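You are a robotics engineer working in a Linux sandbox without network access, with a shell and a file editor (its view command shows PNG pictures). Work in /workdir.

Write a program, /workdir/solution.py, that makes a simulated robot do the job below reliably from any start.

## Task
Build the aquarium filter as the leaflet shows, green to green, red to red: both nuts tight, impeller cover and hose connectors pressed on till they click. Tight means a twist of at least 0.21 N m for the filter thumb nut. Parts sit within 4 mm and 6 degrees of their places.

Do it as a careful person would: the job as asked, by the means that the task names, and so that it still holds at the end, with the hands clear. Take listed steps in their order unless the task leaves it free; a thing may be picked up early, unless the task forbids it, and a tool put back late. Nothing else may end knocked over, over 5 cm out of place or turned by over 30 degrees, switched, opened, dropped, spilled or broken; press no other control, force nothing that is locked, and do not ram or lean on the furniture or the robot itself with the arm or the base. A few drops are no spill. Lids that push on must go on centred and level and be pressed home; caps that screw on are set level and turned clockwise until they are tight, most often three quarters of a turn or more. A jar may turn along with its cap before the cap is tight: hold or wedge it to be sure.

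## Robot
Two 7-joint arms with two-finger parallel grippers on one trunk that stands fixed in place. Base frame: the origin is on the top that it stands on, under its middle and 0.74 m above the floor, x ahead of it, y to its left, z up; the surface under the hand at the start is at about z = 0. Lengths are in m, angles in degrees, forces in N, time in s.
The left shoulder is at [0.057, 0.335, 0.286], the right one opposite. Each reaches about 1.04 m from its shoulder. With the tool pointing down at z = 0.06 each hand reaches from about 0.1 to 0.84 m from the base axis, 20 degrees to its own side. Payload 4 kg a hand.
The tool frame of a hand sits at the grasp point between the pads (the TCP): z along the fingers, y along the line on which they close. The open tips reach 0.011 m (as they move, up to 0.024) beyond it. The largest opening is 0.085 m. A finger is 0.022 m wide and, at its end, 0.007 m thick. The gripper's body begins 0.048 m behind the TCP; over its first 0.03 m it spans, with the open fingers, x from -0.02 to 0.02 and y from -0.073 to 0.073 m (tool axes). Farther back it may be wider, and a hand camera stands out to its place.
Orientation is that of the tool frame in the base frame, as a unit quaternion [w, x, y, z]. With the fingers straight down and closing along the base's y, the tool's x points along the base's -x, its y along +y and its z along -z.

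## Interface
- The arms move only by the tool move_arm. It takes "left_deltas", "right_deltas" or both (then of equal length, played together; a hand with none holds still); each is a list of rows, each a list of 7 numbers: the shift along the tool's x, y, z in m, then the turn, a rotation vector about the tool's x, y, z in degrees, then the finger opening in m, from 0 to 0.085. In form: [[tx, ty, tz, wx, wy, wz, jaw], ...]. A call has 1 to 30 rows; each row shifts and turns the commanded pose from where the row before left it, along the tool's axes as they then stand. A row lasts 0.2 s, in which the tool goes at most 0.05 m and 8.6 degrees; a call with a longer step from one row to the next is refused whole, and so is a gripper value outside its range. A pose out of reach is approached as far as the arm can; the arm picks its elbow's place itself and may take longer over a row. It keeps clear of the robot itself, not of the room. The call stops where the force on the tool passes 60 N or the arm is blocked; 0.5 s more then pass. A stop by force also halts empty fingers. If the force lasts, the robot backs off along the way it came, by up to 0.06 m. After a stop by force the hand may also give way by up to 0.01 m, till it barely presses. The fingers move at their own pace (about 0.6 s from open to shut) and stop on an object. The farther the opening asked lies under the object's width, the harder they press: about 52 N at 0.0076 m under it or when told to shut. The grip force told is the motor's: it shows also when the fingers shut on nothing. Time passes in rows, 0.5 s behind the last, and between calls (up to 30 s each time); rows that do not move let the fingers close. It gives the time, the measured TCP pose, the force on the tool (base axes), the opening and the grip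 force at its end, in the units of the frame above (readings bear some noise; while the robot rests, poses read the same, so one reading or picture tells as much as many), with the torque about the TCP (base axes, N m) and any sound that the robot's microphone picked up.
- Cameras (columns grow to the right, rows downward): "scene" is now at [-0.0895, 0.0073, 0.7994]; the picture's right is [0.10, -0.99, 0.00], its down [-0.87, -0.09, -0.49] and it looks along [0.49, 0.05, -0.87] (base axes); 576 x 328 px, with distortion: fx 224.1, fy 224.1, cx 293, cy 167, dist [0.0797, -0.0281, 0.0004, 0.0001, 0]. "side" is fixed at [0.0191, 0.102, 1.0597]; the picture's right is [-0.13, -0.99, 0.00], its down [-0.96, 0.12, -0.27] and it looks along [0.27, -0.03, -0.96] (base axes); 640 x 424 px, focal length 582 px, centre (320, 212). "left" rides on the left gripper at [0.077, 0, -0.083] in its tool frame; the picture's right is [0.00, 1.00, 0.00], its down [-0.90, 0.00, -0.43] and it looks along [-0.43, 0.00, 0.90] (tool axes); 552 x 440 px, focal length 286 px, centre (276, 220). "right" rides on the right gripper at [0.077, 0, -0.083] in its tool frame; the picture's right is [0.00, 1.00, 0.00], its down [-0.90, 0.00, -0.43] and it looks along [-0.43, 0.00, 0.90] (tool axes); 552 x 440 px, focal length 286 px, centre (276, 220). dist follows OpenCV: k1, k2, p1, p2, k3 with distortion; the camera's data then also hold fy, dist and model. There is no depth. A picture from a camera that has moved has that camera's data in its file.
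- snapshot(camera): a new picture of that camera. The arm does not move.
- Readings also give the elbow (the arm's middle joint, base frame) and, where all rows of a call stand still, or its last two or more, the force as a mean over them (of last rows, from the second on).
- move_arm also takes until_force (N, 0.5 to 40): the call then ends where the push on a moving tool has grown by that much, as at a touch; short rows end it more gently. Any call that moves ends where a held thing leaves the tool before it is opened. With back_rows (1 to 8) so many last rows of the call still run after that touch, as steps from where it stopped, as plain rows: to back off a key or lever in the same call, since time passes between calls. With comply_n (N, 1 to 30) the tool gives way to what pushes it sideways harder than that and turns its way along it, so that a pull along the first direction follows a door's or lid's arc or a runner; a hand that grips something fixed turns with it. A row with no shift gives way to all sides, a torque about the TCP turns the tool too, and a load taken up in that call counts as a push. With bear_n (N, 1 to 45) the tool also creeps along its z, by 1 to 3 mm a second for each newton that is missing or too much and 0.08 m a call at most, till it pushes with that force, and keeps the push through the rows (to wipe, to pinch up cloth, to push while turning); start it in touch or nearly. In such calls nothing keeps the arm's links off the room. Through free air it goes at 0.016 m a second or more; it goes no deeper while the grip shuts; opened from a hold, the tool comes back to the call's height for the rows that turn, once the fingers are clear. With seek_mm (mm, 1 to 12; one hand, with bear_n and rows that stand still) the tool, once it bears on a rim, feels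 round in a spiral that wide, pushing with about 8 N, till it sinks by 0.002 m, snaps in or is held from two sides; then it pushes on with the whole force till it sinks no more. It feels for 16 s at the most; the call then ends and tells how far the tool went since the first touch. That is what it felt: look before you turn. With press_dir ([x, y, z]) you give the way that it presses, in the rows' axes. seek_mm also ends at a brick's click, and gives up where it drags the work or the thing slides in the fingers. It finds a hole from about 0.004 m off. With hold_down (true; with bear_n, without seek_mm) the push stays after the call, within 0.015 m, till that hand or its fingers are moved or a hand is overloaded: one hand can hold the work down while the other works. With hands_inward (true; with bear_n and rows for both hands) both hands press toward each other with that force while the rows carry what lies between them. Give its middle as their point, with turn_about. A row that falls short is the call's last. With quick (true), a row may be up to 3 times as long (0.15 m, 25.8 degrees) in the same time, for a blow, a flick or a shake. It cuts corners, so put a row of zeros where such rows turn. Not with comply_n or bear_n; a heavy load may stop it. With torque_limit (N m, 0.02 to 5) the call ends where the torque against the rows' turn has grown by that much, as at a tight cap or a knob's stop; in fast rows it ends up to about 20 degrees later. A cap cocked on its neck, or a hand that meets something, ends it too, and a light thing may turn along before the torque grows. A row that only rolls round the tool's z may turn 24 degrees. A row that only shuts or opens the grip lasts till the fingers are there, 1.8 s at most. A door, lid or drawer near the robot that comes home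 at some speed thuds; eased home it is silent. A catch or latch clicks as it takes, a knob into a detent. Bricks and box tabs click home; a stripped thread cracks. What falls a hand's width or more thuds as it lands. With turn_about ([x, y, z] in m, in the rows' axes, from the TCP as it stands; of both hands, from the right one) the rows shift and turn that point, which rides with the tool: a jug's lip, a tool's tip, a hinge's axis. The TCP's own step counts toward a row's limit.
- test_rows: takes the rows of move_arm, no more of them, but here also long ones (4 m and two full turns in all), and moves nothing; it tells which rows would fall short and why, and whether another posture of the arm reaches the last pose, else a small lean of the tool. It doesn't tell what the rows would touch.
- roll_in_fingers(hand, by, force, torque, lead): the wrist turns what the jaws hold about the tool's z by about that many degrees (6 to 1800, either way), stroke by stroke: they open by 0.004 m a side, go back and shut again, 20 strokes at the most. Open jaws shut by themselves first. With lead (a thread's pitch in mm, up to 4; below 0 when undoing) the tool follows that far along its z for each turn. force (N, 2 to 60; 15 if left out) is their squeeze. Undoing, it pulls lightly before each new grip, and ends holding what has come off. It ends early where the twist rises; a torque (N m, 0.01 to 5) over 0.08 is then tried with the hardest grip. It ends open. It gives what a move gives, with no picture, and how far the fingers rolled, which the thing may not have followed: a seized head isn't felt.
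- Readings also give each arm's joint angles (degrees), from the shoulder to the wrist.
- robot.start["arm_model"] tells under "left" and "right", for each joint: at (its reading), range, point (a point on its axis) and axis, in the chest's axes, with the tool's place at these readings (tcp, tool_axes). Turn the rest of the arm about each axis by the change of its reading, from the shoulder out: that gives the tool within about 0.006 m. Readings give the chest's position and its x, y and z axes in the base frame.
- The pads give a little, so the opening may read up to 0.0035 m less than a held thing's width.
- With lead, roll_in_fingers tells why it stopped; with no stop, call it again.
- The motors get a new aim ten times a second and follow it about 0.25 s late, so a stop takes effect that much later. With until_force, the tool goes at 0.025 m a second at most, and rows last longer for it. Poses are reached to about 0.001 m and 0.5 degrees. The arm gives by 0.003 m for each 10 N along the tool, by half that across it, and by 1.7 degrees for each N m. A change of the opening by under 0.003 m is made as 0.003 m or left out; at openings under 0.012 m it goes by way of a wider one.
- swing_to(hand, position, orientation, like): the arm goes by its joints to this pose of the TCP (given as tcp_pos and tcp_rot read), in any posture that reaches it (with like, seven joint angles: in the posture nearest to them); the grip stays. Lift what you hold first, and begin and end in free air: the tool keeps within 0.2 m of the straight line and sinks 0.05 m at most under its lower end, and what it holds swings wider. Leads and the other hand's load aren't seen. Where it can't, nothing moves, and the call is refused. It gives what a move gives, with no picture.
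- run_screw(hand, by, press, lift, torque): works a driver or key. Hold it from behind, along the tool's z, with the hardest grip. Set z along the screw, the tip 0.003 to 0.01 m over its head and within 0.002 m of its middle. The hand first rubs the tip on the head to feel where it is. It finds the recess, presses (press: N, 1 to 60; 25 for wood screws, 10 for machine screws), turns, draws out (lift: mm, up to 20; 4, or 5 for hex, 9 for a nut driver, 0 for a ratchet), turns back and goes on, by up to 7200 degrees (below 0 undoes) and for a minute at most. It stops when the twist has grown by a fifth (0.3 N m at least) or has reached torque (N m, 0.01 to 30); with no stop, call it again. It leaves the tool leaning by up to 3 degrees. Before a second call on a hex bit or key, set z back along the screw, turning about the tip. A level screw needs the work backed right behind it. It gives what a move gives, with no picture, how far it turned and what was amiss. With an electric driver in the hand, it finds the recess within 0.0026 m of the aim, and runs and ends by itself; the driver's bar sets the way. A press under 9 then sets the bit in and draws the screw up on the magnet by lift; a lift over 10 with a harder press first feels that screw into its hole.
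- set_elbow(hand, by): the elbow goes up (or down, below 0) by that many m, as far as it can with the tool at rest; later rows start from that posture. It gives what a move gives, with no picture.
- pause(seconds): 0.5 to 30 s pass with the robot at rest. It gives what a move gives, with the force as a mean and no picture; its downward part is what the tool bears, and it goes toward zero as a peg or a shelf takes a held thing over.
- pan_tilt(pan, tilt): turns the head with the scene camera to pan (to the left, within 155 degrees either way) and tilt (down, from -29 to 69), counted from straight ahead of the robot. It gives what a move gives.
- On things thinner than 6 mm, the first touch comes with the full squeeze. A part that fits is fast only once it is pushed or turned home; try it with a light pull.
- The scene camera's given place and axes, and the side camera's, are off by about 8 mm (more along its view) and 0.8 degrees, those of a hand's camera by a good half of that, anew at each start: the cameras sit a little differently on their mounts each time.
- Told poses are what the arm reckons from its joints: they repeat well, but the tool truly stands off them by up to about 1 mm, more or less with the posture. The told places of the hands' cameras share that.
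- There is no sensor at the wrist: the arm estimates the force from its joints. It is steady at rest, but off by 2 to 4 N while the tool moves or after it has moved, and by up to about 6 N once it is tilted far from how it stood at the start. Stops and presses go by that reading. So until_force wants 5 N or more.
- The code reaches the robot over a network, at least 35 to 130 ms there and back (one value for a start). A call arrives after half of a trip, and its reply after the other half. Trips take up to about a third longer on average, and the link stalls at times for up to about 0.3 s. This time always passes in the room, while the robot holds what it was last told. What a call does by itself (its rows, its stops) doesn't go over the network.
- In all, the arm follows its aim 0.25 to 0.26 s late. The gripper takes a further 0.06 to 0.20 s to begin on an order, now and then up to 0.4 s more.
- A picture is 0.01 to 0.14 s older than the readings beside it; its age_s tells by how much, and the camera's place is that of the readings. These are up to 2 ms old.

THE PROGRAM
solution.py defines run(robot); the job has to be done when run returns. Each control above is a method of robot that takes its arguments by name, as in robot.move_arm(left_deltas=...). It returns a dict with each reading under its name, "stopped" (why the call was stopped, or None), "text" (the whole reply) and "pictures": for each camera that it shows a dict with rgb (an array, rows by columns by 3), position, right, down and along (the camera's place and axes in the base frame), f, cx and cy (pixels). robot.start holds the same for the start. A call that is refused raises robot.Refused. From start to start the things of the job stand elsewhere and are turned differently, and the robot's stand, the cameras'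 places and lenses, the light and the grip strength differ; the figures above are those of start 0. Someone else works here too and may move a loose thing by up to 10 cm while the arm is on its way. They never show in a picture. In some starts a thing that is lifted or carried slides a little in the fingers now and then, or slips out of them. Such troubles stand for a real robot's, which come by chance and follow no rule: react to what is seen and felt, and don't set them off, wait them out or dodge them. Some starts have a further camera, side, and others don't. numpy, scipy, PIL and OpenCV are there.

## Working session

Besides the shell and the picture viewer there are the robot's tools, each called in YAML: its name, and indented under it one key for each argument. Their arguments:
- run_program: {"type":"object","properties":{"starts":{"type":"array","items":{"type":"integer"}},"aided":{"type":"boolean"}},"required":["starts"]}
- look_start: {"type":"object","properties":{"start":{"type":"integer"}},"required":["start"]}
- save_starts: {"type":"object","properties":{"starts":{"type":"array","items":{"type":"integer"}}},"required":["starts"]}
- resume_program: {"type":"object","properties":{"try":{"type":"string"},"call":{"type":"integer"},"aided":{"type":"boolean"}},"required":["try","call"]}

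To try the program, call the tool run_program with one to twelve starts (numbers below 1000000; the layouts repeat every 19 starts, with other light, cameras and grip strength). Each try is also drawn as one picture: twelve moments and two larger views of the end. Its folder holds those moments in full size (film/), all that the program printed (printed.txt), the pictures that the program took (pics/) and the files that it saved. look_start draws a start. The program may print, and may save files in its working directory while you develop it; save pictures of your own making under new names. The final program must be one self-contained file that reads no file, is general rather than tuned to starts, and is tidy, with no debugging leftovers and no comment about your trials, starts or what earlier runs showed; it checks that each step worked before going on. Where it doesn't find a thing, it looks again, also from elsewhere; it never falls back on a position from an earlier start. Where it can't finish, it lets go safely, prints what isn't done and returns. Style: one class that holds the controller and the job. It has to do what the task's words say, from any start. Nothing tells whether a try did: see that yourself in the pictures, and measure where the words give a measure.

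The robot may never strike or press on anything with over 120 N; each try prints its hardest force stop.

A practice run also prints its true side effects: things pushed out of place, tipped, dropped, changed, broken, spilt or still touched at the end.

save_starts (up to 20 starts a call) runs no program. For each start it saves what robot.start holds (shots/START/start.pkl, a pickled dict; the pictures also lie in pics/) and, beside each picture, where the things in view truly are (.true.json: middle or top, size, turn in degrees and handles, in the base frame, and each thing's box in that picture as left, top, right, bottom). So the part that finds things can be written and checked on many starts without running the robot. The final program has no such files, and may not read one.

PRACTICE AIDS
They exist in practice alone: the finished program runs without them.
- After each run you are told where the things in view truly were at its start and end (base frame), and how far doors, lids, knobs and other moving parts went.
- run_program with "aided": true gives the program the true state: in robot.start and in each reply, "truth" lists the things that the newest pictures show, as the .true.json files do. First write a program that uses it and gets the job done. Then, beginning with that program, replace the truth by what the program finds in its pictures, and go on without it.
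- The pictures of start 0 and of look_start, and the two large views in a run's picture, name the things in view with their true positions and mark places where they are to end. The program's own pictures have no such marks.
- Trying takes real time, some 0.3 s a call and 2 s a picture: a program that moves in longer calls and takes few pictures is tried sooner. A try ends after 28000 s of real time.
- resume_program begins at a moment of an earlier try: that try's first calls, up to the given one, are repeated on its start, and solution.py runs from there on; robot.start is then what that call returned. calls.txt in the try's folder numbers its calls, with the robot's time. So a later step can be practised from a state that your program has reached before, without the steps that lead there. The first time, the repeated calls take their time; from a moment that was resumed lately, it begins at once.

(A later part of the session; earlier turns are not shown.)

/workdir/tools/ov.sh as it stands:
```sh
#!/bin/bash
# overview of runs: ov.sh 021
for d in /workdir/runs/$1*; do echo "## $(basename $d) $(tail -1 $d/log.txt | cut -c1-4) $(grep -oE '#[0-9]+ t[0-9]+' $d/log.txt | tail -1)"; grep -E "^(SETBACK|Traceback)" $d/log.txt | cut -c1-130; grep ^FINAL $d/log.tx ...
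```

run_program:
  starts: [152,153,154,156,163,165,164,160,155,157,168,169]
  aided: true

```text
start 152: the program ran to its end; ended at 1370 s after 569 calls; force stops 0; side effects: none; picture: runs/030_start152/film.png
truly, at the start (base frame, m): filter case middle [0.309, 0.07, 0.06], turned -89.0 degrees; filter impeller middle [0.166, 0.185, 0.022], turned 175.0 degrees; filter grid middle [0.282, 0.359, 0.05], turned -102.0 degrees; filter grid middle [0.273, 0.315, 0.05], turned -102.0 degrees; black filter foam middle [0.45, 0.264, 0.045], turned -62.0 degrees; blue filter foam middle [0.441, 0.169, 0.045], turned -152.0 degrees; carbon cartridge middle [0.456, 0.374, 0.045], turned 159.0 degrees; filter lid middle [0.44, -0.038, 0.028], turned 100.0 degrees; impeller cover middle [0.247, -0.113, 0.017], turned -145.0 degrees; filter thumb nut middle [0.228, -0.203, 0.009], turned 85.0 degrees; filter thumb nut middle [0.262, -0.269, 0.009], turned -164.0 degrees; green hose connector middle [0.367, -0.205, 0.011], turned -158.0 degrees; red hose connector middle [0.211, -0.326, 0.011], turned -21.0 degrees; aquarium filter leaflet middle [0.623, 0.018, 0.133], turned -91.0 degrees; drip stand middle [0.272, 0.311, 0.013], turned -102.0 degrees; fountain crown middle [0.385, 0.468, 0.01], turned -90.0 degrees
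truly, at the end (base frame, m): filter case middle [0.31, 0.072, 0.06], turned -90.0 degrees; filter impeller middle [0.311, 0.002, 0.054], turned -150.0 degrees; filter grid middle [0.31, 0.124, 0.051], turned -90.0 degrees; filter grid middle [0.31, 0.071, 0.051], turned -90.0 degrees; black filter foam middle [0.308, 0.15, 0.051], turned -90.0 degrees; blue filter foam middle [0.31, 0.097, 0.051], turned 90.0 degrees; carbon cartridge middle [0.31, 0.048, 0.051], turned 91.0 degrees; filter lid middle [0.309, 0.071, 0.098], turned -90.0 degrees; impeller cover middle [0.31, 0.002, 0.077], turned -144.0 degrees; filter thumb nut middle [0.311, -0.038, 0.114], turned 127.0 degrees; filter thumb nut middle [0.309, 0.182, 0.114], turned -121.0 degrees; green hose connector middle [0.309, 0.129, 0.13], turned -7.0 degrees; red hose connector middle [0.31, 0.013, 0.131], turned -30.0 degrees; drip stand middle [0.272, 0.311, 0.013], turned -102.0 degrees; aquarium filter leaflet middle [0.623, 0.018, 0.133], turned -91.0 degrees; fountain crown middle [0.385, 0.468, 0.01], turned -90.0 degrees
0 setbacks

start 153: the program ran to its end; ended at 1375 s after 589 calls; force stops 0; side effects: none; picture: runs/030_start153/film.png
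truly, at the start (base frame, m): filter case middle [0.291, 0.065, 0.06], turned -89.0 degrees; filter impeller middle [0.207, -0.013, 0.022], turned 136.0 degrees; filter grid middle [0.263, 0.361, 0.05], turned -81.0 degrees; filter grid middle [0.27, 0.317, 0.05], turned -81.0 degrees; black filter foam middle [0.406, 0.393, 0.045], turned 120.0 degrees; blue filter foam middle [0.398, 0.157, 0.045], turned 81.0 degrees; carbon cartridge middle [0.11, 0.106, 0.045], turned 48.0 degrees; filter lid middle [0.429, -0.032, 0.028], turned -95.0 degrees; impeller cover middle [0.322, -0.132, 0.017], turned 176.0 degrees; filter thumb nut middle [0.115, -0.02, 0.009], turned 50.0 degrees; filter thumb nut middle [0.387, -0.227, 0.009], turned 167.0 degrees; green hose connector middle [0.053, -0.151, 0.011], turned -51.0 degrees; red hose connector middle [0.112, -0.081, 0.011], turned -179.0 degrees; fountain crown middle [0.385, 0.468, 0.01], turned -90.0 degrees; small fountain tier middle [0.405, 0.56, 0.017], turned -90.0 degrees; medium fountain tier middle [0.28, 0.505, 0.017], turned -90.0 degrees
truly, at the end (base frame, m): filter case middle [0.291, 0.065, 0.06], turned -89.0 degrees; filter impeller middle [0.292, -0.005, 0.054], turned 30.0 degrees; filter grid middle [0.291, 0.118, 0.051], turned -89.0 degrees; filter grid middle [0.291, 0.064, 0.051], turned -89.0 degrees; black filter foam middle [0.289, 0.143, 0.051], turned 90.0 degrees; blue filter foam middle [0.29, 0.091, 0.051], turned 90.0 degrees; carbon cartridge middle [0.29, 0.042, 0.051], turned 91.0 degrees; filter lid middle [0.291, 0.065, 0.098], turned -89.0 degrees; impeller cover middle [0.292, -0.005, 0.077], turned 178.0 degrees; filter thumb nut middle [0.292, -0.045, 0.114], turned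 150.0 degrees; filter thumb nut middle [0.29, 0.175, 0.114], turned 125.0 degrees; green hose connector middle [0.29, 0.123, 0.131], turned 10.0 degrees; red hose connector middle [0.292, 0.007, 0.13], turned -171.0 degrees; drip stand middle [0.271, 0.313, 0.013], turned -81.0 degrees; aquarium filter leaflet middle [0.633, 0.017, 0.133], turned -87.0 degrees
0 setbacks

start 154: the program ran to its end; ended at 1539 s after 756 calls; force stops 0; side effects: none; picture: runs/030_start154/film.png
truly, at the start (base frame, m): filter case middle [0.059, -0.687, 0.06], turned 64.0 degrees; filter impeller middle [0.227, -0.084, 0.022], turned 83.0 degrees; filter grid middle [0.112, -0.142, 0.05], turned -78.0 degrees; filter grid middle [0.122, -0.186, 0.05], turned -78.0 degrees; black filter foam middle [0.329, -0.08, 0.045], turned -89.0 degrees; blue filter foam middle [0.505, -0.119, 0.045], turned 104.0 degrees; carbon cartridge middle [0.37, -0.295, 0.045], turned 76.0 degrees; filter lid middle [0.397, -0.518, 0.028], turned -94.0 degrees; impeller cover middle [0.176, -0.503, 0.017], turned 56.0 degrees; filter thumb nut middle [0.307, -0.602, 0.009], turned 50.0 degrees; filter thumb nut middle [0.247, -0.677, 0.009], turned -49.0 degrees; green hose connector middle [0.186, -0.413, 0.011], turned 161.0 degrees; red hose connector middle [0.434, -0.691, 0.011], turned -32.0 degrees; aquarium filter leaflet middle [0.575, -0.399, 0.133], turned -91.0 degrees; fountain crown middle [0.335, 0.018, 0.01], turned -90.0 degrees; small fountain tier middle [0.355, 0.11, 0.017], turned -90.0 degrees
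truly, at the end (base frame, m): filter case middle [0.06, -0.687, 0.06], turned 63.0 degrees; filter impeller middle [0.091, -0.624, 0.054], turned -57.0 degrees; filter grid middle [0.06, -0.686, 0.051], turned 63.0 degrees; filter grid middle [0.036, -0.733, 0.051], turned 63.0 degrees; black filter foam middle [0.024, -0.757, 0.051], turned 62.0 degrees; carbon cartridge middle [0.069, -0.666, 0.051], turned -117.0 degrees; filter lid middle [0.06, -0.687, 0.098], turned 63.0 degrees; impeller cover middle [0.091, -0.624, 0.077], turned -91.0 degrees; filter thumb nut middle [0.01, -0.785, 0.114], turned 68.0 degrees; filter thumb nut middle [0.109, -0.589, 0.114], turned -35.0 degrees; green hose connector middle [0.034, -0.738, 0.13], turned 13.0 degrees; red hose connector middle [0.086, -0.635, 0.13], turned -65.0 degrees
2 setbacks

start 156: the program ran to its end; ended at 1477 s after 641 calls; force stops 0; side effects: none; picture: runs/030_start156/film.png
truly, at the start (base frame, m): filter case middle [0.272, -0.103, 0.06], turned -91.0 degrees; filter impeller middle [0.298, 0.055, 0.012], turned 10.0 degrees; filter grid middle [0.248, 0.185, 0.05], turned -55.0 degrees; filter grid middle [0.273, 0.148, 0.05], turned -55.0 degrees; black filter foam middle [0.408, 0.116, 0.045], turned -159.0 degrees; blue filter foam middle [0.488, 0.031, 0.045], turned -165.0 degrees; carbon cartridge middle [0.396, 0.006, 0.045], turned 74.0 degrees; filter lid middle [0.444, -0.19, 0.028], turned -90.0 degrees; impeller cover middle [0.117, -0.234, 0.017], turned 139.0 degrees; filter thumb nut middle [0.337, -0.395, 0.009], turned -172.0 degrees; filter thumb nut middle [0.22, -0.336, 0.009], turned -156.0 degrees; green hose connector middle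 [0.422, -0.411, 0.012], turned -35.0 degrees; red hose connector middle [0.275, -0.464, 0.011], turned -24.0 degrees; aquarium filter leaflet middle [0.639, -0.115, 0.133], turned -91.0 degrees; drip stand middle [0.276, 0.144, 0.013], turned -55.0 degrees
truly, at the end (base frame, m): filter case middle [0.271, -0.103, 0.06], turned -91.0 degrees; filter impeller middle [0.269, -0.172, 0.054], turned 29.0 degrees; filter grid middle [0.271, -0.103, 0.051], turned -91.0 degrees; filter grid middle [0.271, -0.05, 0.051], turned -91.0 degrees; black filter foam middle [0.27, -0.025, 0.051], turned 89.0 degrees; blue filter foam middle [0.272, -0.077, 0.051], turned -91.0 degrees; carbon cartridge middle [0.27, -0.128, 0.051], turned 89.0 degrees; filter lid middle [0.27, -0.101, 0.098], turned -91.0 degrees; impeller cover middle [0.27, -0.173, 0.077], turned -162.0 degrees; filter thumb nut middle [0.269, -0.213, 0.114], turned 170.0 degrees; filter thumb nut middle [0.272, 0.007, 0.115], turned -136.0 degrees; green hose connector middle [0.271, -0.043, 0.13], turned 141.0 degrees; red hose connector middle [0.27, -0.159, 0.131], turned 1.0 degrees; drip stand middle [0.276, 0.144, 0.013], turned -55.0 degrees; aquarium filter leaflet middle [0.639, -0.115, 0.133], turned -91.0 degrees; fountain motor base middle [0.32, 0.67, 0.051], turned -90.0 degrees
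1 setbacks

start 163: the program ran to its end; ended at 2237 s after 927 calls; force stops 0; side effects: none; picture: runs/030_start163/film.png
truly, at the start (base frame, m): filter case middle [0.226, -0.046, 0.06], turned -93.0 degrees; filter impeller middle [0.076, -0.027, 0.022], turned -5.0 degrees; filter grid middle [0.18, 0.242, 0.05], turned -102.0 degrees; filter grid middle [0.171, 0.197, 0.05], turned -102.0 degrees; black filter foam middle [0.463, 0.295, 0.045], turned 113.0 degrees; blue filter foam middle [0.321, 0.191, 0.045], turned 37.0 degrees; carbon cartridge middle [0.089, -0.107, 0.045], turned -15.0 degrees; filter lid middle [0.367, -0.109, 0.028], turned 102.0 degrees; impeller cover middle [0.233, -0.347, 0.017], turned 178.0 degrees; filter thumb nut middle [0.108, -0.184, 0.009], turned 89.0 degrees; filter thumb nut middle [0.204, -0.251, 0.009], turned -95.0 degrees; red hose connector middle [0.022, -0.208, 0.011], turned -93.0 degrees; aquarium filter leaflet middle [0.576, -0.054, 0.133], turned -87.0 degrees
truly, at the end (base frame, m): filter case middle [0.228, -0.044, 0.06], turned -94.0 degrees; filter impeller middle [0.223, -0.115, 0.054], turned -34.0 degrees; filter grid middle [0.232, 0.008, 0.051], turned 86.0 degrees; filter grid middle [0.228, -0.046, 0.051], turned -94.0 degrees; black filter foam middle [0.233, 0.034, 0.051], turned 87.0 degrees; blue filter foam middle [0.229, -0.018, 0.051], turned 88.0 degrees; carbon cartridge middle [0.227, -0.069, 0.051], turned -94.0 degrees; filter lid middle [0.227, -0.045, 0.098], turned -94.0 degrees; impeller cover middle [0.224, -0.115, 0.077], turned -126.0 degrees; filter thumb nut middle [0.236, 0.065, 0.114], turned -106.0 degrees; filter thumb nut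 middle [0.221, -0.154, 0.115], turned -20.0 degrees; green hose connector middle [0.231, 0.013, 0.13], turned -60.0 degrees; red hose connector middle [0.223, -0.103, 0.131], turned -3.0 degrees; drip stand middle [0.17, 0.193, 0.013], turned -102.0 degrees; aquarium filter leaflet middle [0.576, -0.054, 0.133], turned -87.0 degrees; fountain tower middle [0.37, 0.57, 0.077], turned -90.0 degrees
2 setbacks

start 165: the program ran to its end; ended at 1832 s after 737 calls; force stops 1, the hardest at 60 N; side effects: none; picture: runs/030_start165/film.png
truly, at the start (base frame, m): filter case middle [0.285, -0.25, 0.06], turned -90.0 degrees; filter impeller middle [0.467, -0.103, 0.022], turned -131.0 degrees; filter grid middle [0.287, 0.025, 0.05], turned -95.0 degrees; filter grid middle [0.283, -0.02, 0.05], turned -95.0 degrees; black filter foam middle [0.406, -0.006, 0.045], turned -121.0 degrees; blue filter foam middle [0.139, 0.068, 0.045], turned 48.0 degrees; carbon cartridge middle [0.383, -0.13, 0.045], turned -154.0 degrees; filter lid middle [0.429, -0.356, 0.028], turned -81.0 degrees; impeller cover middle [0.16, -0.414, 0.017], turned -103.0 degrees; filter thumb nut middle [0.16, -0.577, 0.009], turned 98.0 degrees; filter thumb nut middle [0.345, -0.661, 0.009], turned 82.0 degrees; green hose connector middle [0.177, -0.321, 0.011], turned -31.0 degrees; red hose connector middle [0.15, -0.252, 0.011], turned 120.0 degrees; aquarium filter leaflet middle [0.625, -0.241, 0.133], turned -95.0 degrees; drip stand middle [0.282, -0.024, 0.013], turned -95.0 degrees; fountain crown middle [0.385, 0.168, 0.01], turned -90.0 degrees
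truly, at the end (base frame, m): filter case middle [0.298, -0.25, 0.06], turned -79.0 degrees; filter impeller middle [0.311, -0.319, 0.054], turned 161.0 degrees; filter grid middle [0.287, -0.199, 0.051], turned -79.0 degrees; filter grid middle [0.297, -0.251, 0.051], turned -79.0 degrees; black filter foam middle [0.281, -0.174, 0.051], turned -79.0 degrees; blue filter foam middle [0.292, -0.226, 0.051], turned 101.0 degrees; carbon cartridge middle [0.302, -0.273, 0.051], turned 101.0 degrees; filter lid middle [0.298, -0.249, 0.098], turned -78.0 degrees; impeller cover middle [0.311, -0.319, 0.077], turned -63.0 degrees; filter thumb nut middle [0.276, -0.142, 0.114], turned 154.0 degrees; filter thumb nut middle [0.319, -0.358, 0.114], turned -78.0 degrees; green hose connector middle [0.286, -0.192, 0.13], turned -43.0 degrees; red hose connector middle [0.31, -0.306, 0.13], turned 33.0 degrees; drip stand middle [0.282, -0.025, 0.013], turned -96.0 degrees; aquarium filter leaflet middle [0.625, -0.241, 0.133], turned -95.0 degrees; fountain basin middle [0.325, 0.725, 0.019], turned -90.0 degrees
2 setbacks

start 164: the program ran to its end; ended at 1303 s after 543 calls; force stops 0; side effects: none; picture: runs/030_start164/film.png
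truly, at the start (base frame, m): filter case middle [0.209, 0.022, 0.06], turned 22.0 degrees; filter impeller middle [0.497, 0.188, 0.022], turned 75.0 degrees; filter grid middle [0.298, 0.338, 0.05], turned -115.0 degrees; filter grid middle [0.279, 0.298, 0.05], turned -115.0 degrees; black filter foam middle [0.473, 0.322, 0.045], turned 118.0 degrees; blue filter foam middle [0.444, 0.012, 0.045], turned 1.0 degrees; carbon cartridge middle [0.377, 0.155, 0.045], turned 94.0 degrees; filter lid middle [0.453, -0.236, 0.028], turned -97.0 degrees; impeller cover middle [0.245, -0.169, 0.017], turned 76.0 degrees; filter thumb nut middle [0.324, -0.258, 0.009], turned -107.0 degrees; filter thumb nut middle [0.332, -0.367, 0.009], turned 17.0 degrees; green hose connector middle [0.244, -0.3, 0.011], turned 51.0 degrees; red hose connector middle [0.147, -0.127, 0.011], turned -153.0 degrees; drip stand middle [0.277, 0.294, 0.013], turned -115.0 degrees; aquarium filter leaflet middle [0.635, 0.043, 0.133], turned -92.0 degrees; fountain crown middle [0.385, 0.468, 0.01], turned -90.0 degrees
truly, at the end (base frame, m): filter case middle [0.208, 0.023, 0.06], turned 22.0 degrees; filter impeller middle [0.273, 0.049, 0.054], turned 82.0 degrees; filter grid middle [0.209, 0.024, 0.051], turned 21.0 degrees; filter grid middle [0.16, 0.004, 0.051], turned 22.0 degrees; black filter foam middle [0.135, -0.005, 0.051], turned 22.0 degrees; blue filter foam middle [0.183, 0.013, 0.051], turned -158.0 degrees; carbon cartridge middle [0.23, 0.032, 0.051], turned 21.0 degrees; filter lid middle [0.208, 0.022, 0.098], turned 22.0 degrees; impeller cover middle [0.273, 0.049, 0.077], turned 67.0 degrees; filter thumb nut middle [0.106, -0.018, 0.114], turned -101.0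 degrees; filter thumb nut middle [0.31, 0.063, 0.115], turned 119.0 degrees; green hose connector middle [0.154, 0.001, 0.131], turned 52.0 degrees; red hose connector middle [0.262, 0.044, 0.13], turned 21.0 degrees; drip stand middle [0.277, 0.293, 0.013], turned -115.0 degrees
0 setbacks

start 160: the program ran to its end; ended at 1718 s after 754 calls; force stops 0; side effects: none; picture: runs/030_start160/film.png
truly, at the start (base frame, m): filter case middle [0.177, -0.155, 0.06], turned -108.0 degrees; filter impeller middle [0.402, 0.121, 0.022], turned 111.0 degrees; filter grid middle [0.238, 0.185, 0.05], turned -86.0 degrees; filter grid middle [0.242, 0.14, 0.05], turned -86.0 degrees; black filter foam middle [0.115, 0.051, 0.045], turned -23.0 degrees; blue filter foam middle [0.399, -0.051, 0.045], turned 6.0 degrees; carbon cartridge middle [0.412, 0.194, 0.045], turned -78.0 degrees; filter lid middle [0.382, -0.266, 0.028], turned -79.0 degrees; impeller cover middle [0.14, -0.344, 0.017], turned 90.0 degrees; filter thumb nut middle [0.21, -0.33, 0.009], turned -49.0 degrees; filter thumb nut middle [0.264, -0.363, 0.009], turned -25.0 degrees; green hose connector middle [0.166, -0.449, 0.011], turned -124.0 degrees; red hose connector middle [0.292, -0.422, 0.011], turned -4.0 degrees; aquarium filter leaflet middle [0.579, -0.073, 0.133], turned -91.0 degrees
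truly, at the end (base frame, m): filter case middle [0.208, -0.133, 0.06], turned -96.0 degrees; filter impeller middle [0.2, -0.203, 0.054], turned 84.0 degrees; filter grid middle [0.213, -0.081, 0.051], turned -96.0 degrees; filter grid middle [0.207, -0.134, 0.051], turned -96.0 degrees; black filter foam middle [0.216, -0.055, 0.051], turned -96.0 degrees; blue filter foam middle [0.209, -0.109, 0.051], turned -97.0 degrees; carbon cartridge middle [0.205, -0.157, 0.051], turned -96.0 degrees; filter lid middle [0.207, -0.132, 0.098], turned -96.0 degrees; impeller cover middle [0.2, -0.203, 0.077], turned -2.0 degrees; filter thumb nut middle [0.22, -0.024, 0.114], turned -11.0 degrees; filter thumb nut middle [0.196, -0.242, 0.114], turned 12.0 degrees; green hose connector middle [0.213, -0.074, 0.13], turned 113.0 degrees; red hose connector middle [0.201, -0.19, 0.13], turned -8.0 degrees; drip stand middle [0.242, 0.136, 0.013], turned -86.0 degrees; fountain motor base middle [0.27, 0.67, 0.051], turned -90.0 degrees; aquarium filter leaflet middle [0.579, -0.073, 0.133], turned -91.0 degrees
2 setbacks

start 155: the program ran to its end; ended at 1530 s after 624 calls; force stops 1, the hardest at 60 N; side effects: none; picture: runs/030_start155/film.png
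truly, at the start (base frame, m): filter case middle [0.221, 0.061, 0.06], turned -26.0 degrees; filter impeller middle [0.485, 0.313, 0.022], turned 89.0 degrees; filter grid middle [0.221, 0.334, 0.05], turned -84.0 degrees; filter grid middle [0.226, 0.289, 0.05], turned -84.0 degrees; black filter foam middle [0.38, 0.303, 0.045], turned -95.0 degrees; blue filter foam middle [0.358, 0.196, 0.045], turned -100.0 degrees; carbon cartridge middle [0.477, 0.144, 0.045], turned 28.0 degrees; filter lid middle [0.453, -0.074, 0.028], turned -84.0 degrees; impeller cover middle [0.19, -0.099, 0.017], turned 43.0 degrees; filter thumb nut middle [0.267, -0.111, 0.009], turned 93.0 degrees; filter thumb nut middle [0.318, -0.092, 0.009], turned -2.0 degrees; green hose connector middle [0.157, -0.223, 0.011], turned 59.0 degrees; red hose connector middle [0.355, -0.318, 0.011], turned -43.0 degrees; aquarium filter leaflet middle [0.641, 0.057, 0.133], turned -91.0 degrees; drip stand middle [0.227, 0.285, 0.013], turned -84.0 degrees; fountain crown middle [0.385, 0.468, 0.01], turned -90.0 degrees
truly, at the end (base frame, m): filter case middle [0.22, 0.061, 0.06], turned -26.0 degrees; filter impeller middle [0.284, 0.03, 0.054], turned 34.0 degrees; filter grid middle [0.221, 0.061, 0.051], turned -26.0 degrees; filter grid middle [0.173, 0.084, 0.051], turned -26.0 degrees; black filter foam middle [0.151, 0.096, 0.051], turned 154.0 degrees; blue filter foam middle [0.198, 0.072, 0.051], turned -26.0 degrees; carbon cartridge middle [0.241, 0.052, 0.051], turned 153.0 degrees; filter lid middle [0.22, 0.062, 0.098], turned -27.0 degrees; impeller cover middle [0.283, 0.03, 0.077], turned 54.0 degrees; filter thumb nut middle [0.122, 0.11, 0.114], turned 118.0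 degrees; filter thumb nut middle [0.319, 0.012, 0.115], turned -40.0 degrees; green hose connector middle [0.168, 0.087, 0.13], turned 50.0 degrees; red hose connector middle [0.272, 0.036, 0.13], turned 123.0 degrees; drip stand middle [0.227, 0.285, 0.013], turned -84.0 degrees
1 setbacks

start 157: the program ran to its end; ended at 1588 s after 674 calls; force stops 0; side effects: none; picture: runs/030_start157/film.png
truly, at the start (base frame, m): filter case middle [0.192, -0.03, 0.06], turned -82.0 degrees; filter impeller middle [0.021, 0.163, 0.022], turned -97.0 degrees; filter grid middle [0.219, 0.234, 0.05], turned -106.0 degrees; filter grid middle [0.206, 0.191, 0.05], turned -106.0 degrees; black filter foam middle [0.397, 0.201, 0.045], turned 109.0 degrees; blue filter foam middle [0.298, 0.34, 0.045], turned 121.0 degrees; carbon cartridge middle [0.321, 0.033, 0.045], turned -97.0 degrees; filter lid middle [0.352, -0.132, 0.028], turned -89.0 degrees; impeller cover middle [0.073, -0.12, 0.017], turned 110.0 degrees; filter thumb nut middle [0.175, -0.225, 0.009], turned 77.0 degrees; filter thumb nut middle [0.286, -0.303, 0.009], turned -136.0 degrees; green hose connector middle [0.064, -0.232, 0.011], turned -13.0 degrees; red hose connector middle [0.223, -0.317, 0.011], turned 170.0 degrees; aquarium filter leaflet middle [0.533, -0.06, 0.133], turned -88.0 degrees; mailer leaflet middle [0.761, -0.07, 0.133], turned 90.0 degrees
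truly, at the end (base frame, m): filter case middle [0.194, -0.029, 0.06], turned -83.0 degrees; filter impeller middle [0.202, -0.099, 0.054], turned -143.0 degrees; filter grid middle [0.188, 0.023, 0.051], turned -83.0 degrees; filter grid middle [0.194, -0.031, 0.051], turned -83.0 degrees; black filter foam middle [0.184, 0.05, 0.051], turned 97.0 degrees; blue filter foam middle [0.19, -0.005, 0.051], turned 97.0 degrees; carbon cartridge middle [0.197, -0.053, 0.051], turned -83.0 degrees; filter lid middle [0.194, -0.029, 0.098], turned -83.0 degrees; impeller cover middle [0.202, -0.099, 0.077], turned 118.0 degrees; filter thumb nut middle [0.18, 0.08, 0.114], turned 130.0 degrees; filter thumb nut middle [0.207, -0.138, 0.114], turned -153.0 degrees; green hose connector middle [0.187, 0.029, 0.13], turned -31.0 degrees; red hose connector middle [0.201, -0.086, 0.13], turned 17.0 degrees; drip stand middle [0.205, 0.187, 0.013], turned -106.0 degrees; aquarium filter leaflet middle [0.533, -0.06, 0.133], turned -88.0 degrees
2 setbacks

start 168: the program ran to its end; ended at 1466 s after 611 calls; force stops 0; side effects: none; picture: runs/030_start168/film.png
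truly, at the start (base frame, m): filter case middle [0.226, -0.065, 0.06], turned -73.0 degrees; filter impeller middle [0.373, -0.012, 0.022], turned 45.0 degrees; filter grid middle [0.283, 0.254, 0.05], turned -89.0 degrees; filter grid middle [0.283, 0.209, 0.05], turned -89.0 degrees; black filter foam middle [0.431, 0.21, 0.045], turned -169.0 degrees; blue filter foam middle [0.086, 0.156, 0.045], turned 28.0 degrees; carbon cartridge middle [0.449, 0.067, 0.045], turned -112.0 degrees; filter lid middle [0.252, -0.41, 0.028], turned -180.0 degrees; impeller cover middle [0.27, -0.306, 0.017], turned -119.0 degrees; filter thumb nut middle [0.397, -0.232, 0.009], turned -128.0 degrees; filter thumb nut middle [0.205, -0.272, 0.009], turned 145.0 degrees; green hose connector middle [0.466, -0.064, 0.011], turned -31.0 degrees; red hose connector middle [0.463, -0.267, 0.011], turned -131.0 degrees; drip stand middle [0.283, 0.204, 0.013], turned -89.0 degrees; aquarium filter leaflet middle [0.635, -0.096, 0.133], turned -89.0 degrees; fountain crown middle [0.385, 0.368, 0.01], turned -90.0 degrees
truly, at the end (base frame, m): filter case middle [0.226, -0.064, 0.06], turned -73.0 degrees; filter impeller middle [0.247, -0.131, 0.054], turned 47.0 degrees; filter grid middle [0.227, -0.065, 0.051], turned -73.0 degrees; filter grid middle [0.211, -0.014, 0.051], turned -73.0 degrees; black filter foam middle [0.204, 0.011, 0.051], turned 108.0 degrees; blue filter foam middle [0.219, -0.039, 0.051], turned 107.0 degrees; carbon cartridge middle [0.233, -0.088, 0.051], turned -73.0 degrees; filter lid middle [0.227, -0.064, 0.098], turned -73.0 degrees; impeller cover middle [0.247, -0.131, 0.077], turned -134.0 degrees; filter thumb nut middle [0.259, -0.169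, 0.115], turned -67.0 degrees; filter thumb nut middle [0.193, 0.041, 0.114], turned 113.0 degrees; green hose connector middle [0.21, -0.008, 0.131], turned 158.0 degrees; red hose connector middle [0.244, -0.12, 0.131], turned 167.0 degrees; drip stand middle [0.283, 0.204, 0.013], turned -89.0 degrees; fountain motor base middle [0.32, 0.72, 0.051], turned -90.0 degrees
1 setbacks

start 169: the program ran to its end; ended at 1484 s after 601 calls; force stops 0; side effects: none; picture: runs/030_start169/film.png
truly, at the start (base frame, m): filter case middle [0.242, 0.049, 0.06], turned -4.0 degrees; filter impeller middle [0.361, 0.139, 0.022], turned -48.0 degrees; filter grid middle [0.202, 0.273, 0.05], turned -91.0 degrees; filter grid middle [0.202, 0.228, 0.05], turned -91.0 degrees; black filter foam middle [0.442, 0.214, 0.045], turned 115.0 degrees; blue filter foam middle [0.271, -0.098, 0.045], turned -90.0 degrees; carbon cartridge middle [0.191, -0.183, 0.045], turned -103.0 degrees; filter lid middle [0.46, -0.192, 0.028], turned -89.0 degrees; impeller cover middle [0.167, -0.251, 0.017], turned -15.0 degrees; filter thumb nut middle [0.27, -0.275, 0.009], turned 14.0 degrees; filter thumb nut middle [0.266, -0.352, 0.009], turned -159.0 degrees; green hose connector middle [0.177, -0.043, 0.011], turned -41.0 degrees; red hose connector middle [0.304, -0.198, 0.011], turned 175.0 degrees; aquarium filter leaflet middle [0.629, 0.009, 0.133], turned -92.0 degrees; drip stand middle [0.202, 0.223, 0.013], turned -91.0 degrees; fountain crown middle [0.385, 0.368, 0.01], turned -90.0 degrees
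truly, at the end (base frame, m): filter case middle [0.242, 0.05, 0.06], turned -4.0 degrees; filter impeller middle [0.313, 0.045, 0.054], turned -124.0 degrees; filter grid middle [0.19, 0.054, 0.051], turned 176.0 degrees; filter grid middle [0.243, 0.05, 0.051], turned 176.0 degrees; black filter foam middle [0.165, 0.054, 0.051], turned 175.0 degrees; blue filter foam middle [0.218, 0.05, 0.051], turned -5.0 degrees; carbon cartridge middle [0.267, 0.049, 0.051], turned -4.0 degrees; filter lid middle [0.242, 0.05, 0.098], turned -4.0 degrees; impeller cover middle [0.312, 0.045, 0.077], turned -105.0 degrees; filter thumb nut middle [0.132, 0.058, 0.114], turned -38.0 degrees; filter thumb nut middle [0.351, 0.042, 0.115], turned -53.0 degrees; green hose connector middle [0.184, 0.053, 0.131], turned -34.0 degrees; red hose connector middle [0.3, 0.046, 0.13], turned 46.0 degrees; drip stand middle [0.201, 0.224, 0.013], turned -91.0 degrees
1 setbacks
```

```bash
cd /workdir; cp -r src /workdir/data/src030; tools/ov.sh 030
```

```text
## 030_start152 END  #567 t1369
FINAL red c(59.0 0.0 131.0 t0) green(-57.0 -1.0 130.0 t0)
## 030_start153 END  #587 t1374
FINAL red c(58.0 -0.0 130.0 t0) green(-58.0 0.0 131.0 t0)
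## 030_start154 END  #754 t1539
SETBACK #325 the hand fell short
SETBACK #404 the right hand finds no way
FINAL red c(58.1 0.4 130.0 t0) green(-57.2 0.0 130.0 t1)
## 030_start155 END  #622 t1530
SETBACK #498 stopped in row 30 (right hand): the held thing left the tool; the commanded pose is now the measured one
FINAL red c(57.7 0.3 130.0 t1) green(-58.1 0.6 130.0 t0)
## 030_start156 END  #639 t1477
SETBACK #343 the fingers missed the black foam
FINAL red c(56.0 -0.0 131.0 t0) green(-60.0 -1.0 130.0 t1)
## 030_start157 END  #672 t1588
SETBACK #352 the nut does not run down
SETBACK #630 the green connector catches
FINAL red c(57.4 0.0 130.0 t0) green(-58.4 0.1 130.0 t1)
## 030_start160 END  #752 t1718
SETBACK #317 stopped in row 15 (left hand): the held thing left the tool; the commanded pose is now the measured one
SETBACK #544 the hand fell short
FINAL red c(57.4 -1.0 130.0 t0) green(-59.2 -1.2 130.0 t0)
## 030_start163 END  #925 t2237
SETBACK #634 stopped in row 22 (right hand): the held thing left the tool; the commanded pose is now the measured one
SETBACK #707 stopped in row 5 (left hand): the held thing left the tool; the commanded pose is now the measured one
FINAL red c(59.2 -0.9 131.0 t0) green(-57.1 -1.0 130.0 t1)
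## 030_start164 END  #541 t1302
FINAL red c(57.9 -0.8 130.0 t0) green(-58.3 -0.2 131.0 t1)
## 030_start165 END  #735 t1832
SETBACK #194 the cover is not where it was
SETBACK #474 the nut is out of the fingers
FINAL red c(57.3 1.1 130.0 t0) green(-59.2 -0.7 130.0 t0)
## 030_start168 END  #609 t1466
SETBACK #296 the lid is not where it was
FINAL red c(58.8 0.8 131.0 t1) green(-58.2 1.1 131.0 t3)
## 030_start169 END  #599 t1484
SETBACK #293 the lid is not where it was
FINAL red c(58.1 0.1 130.0 t0) green(-58.1 -1.1 131.0 t1)
```

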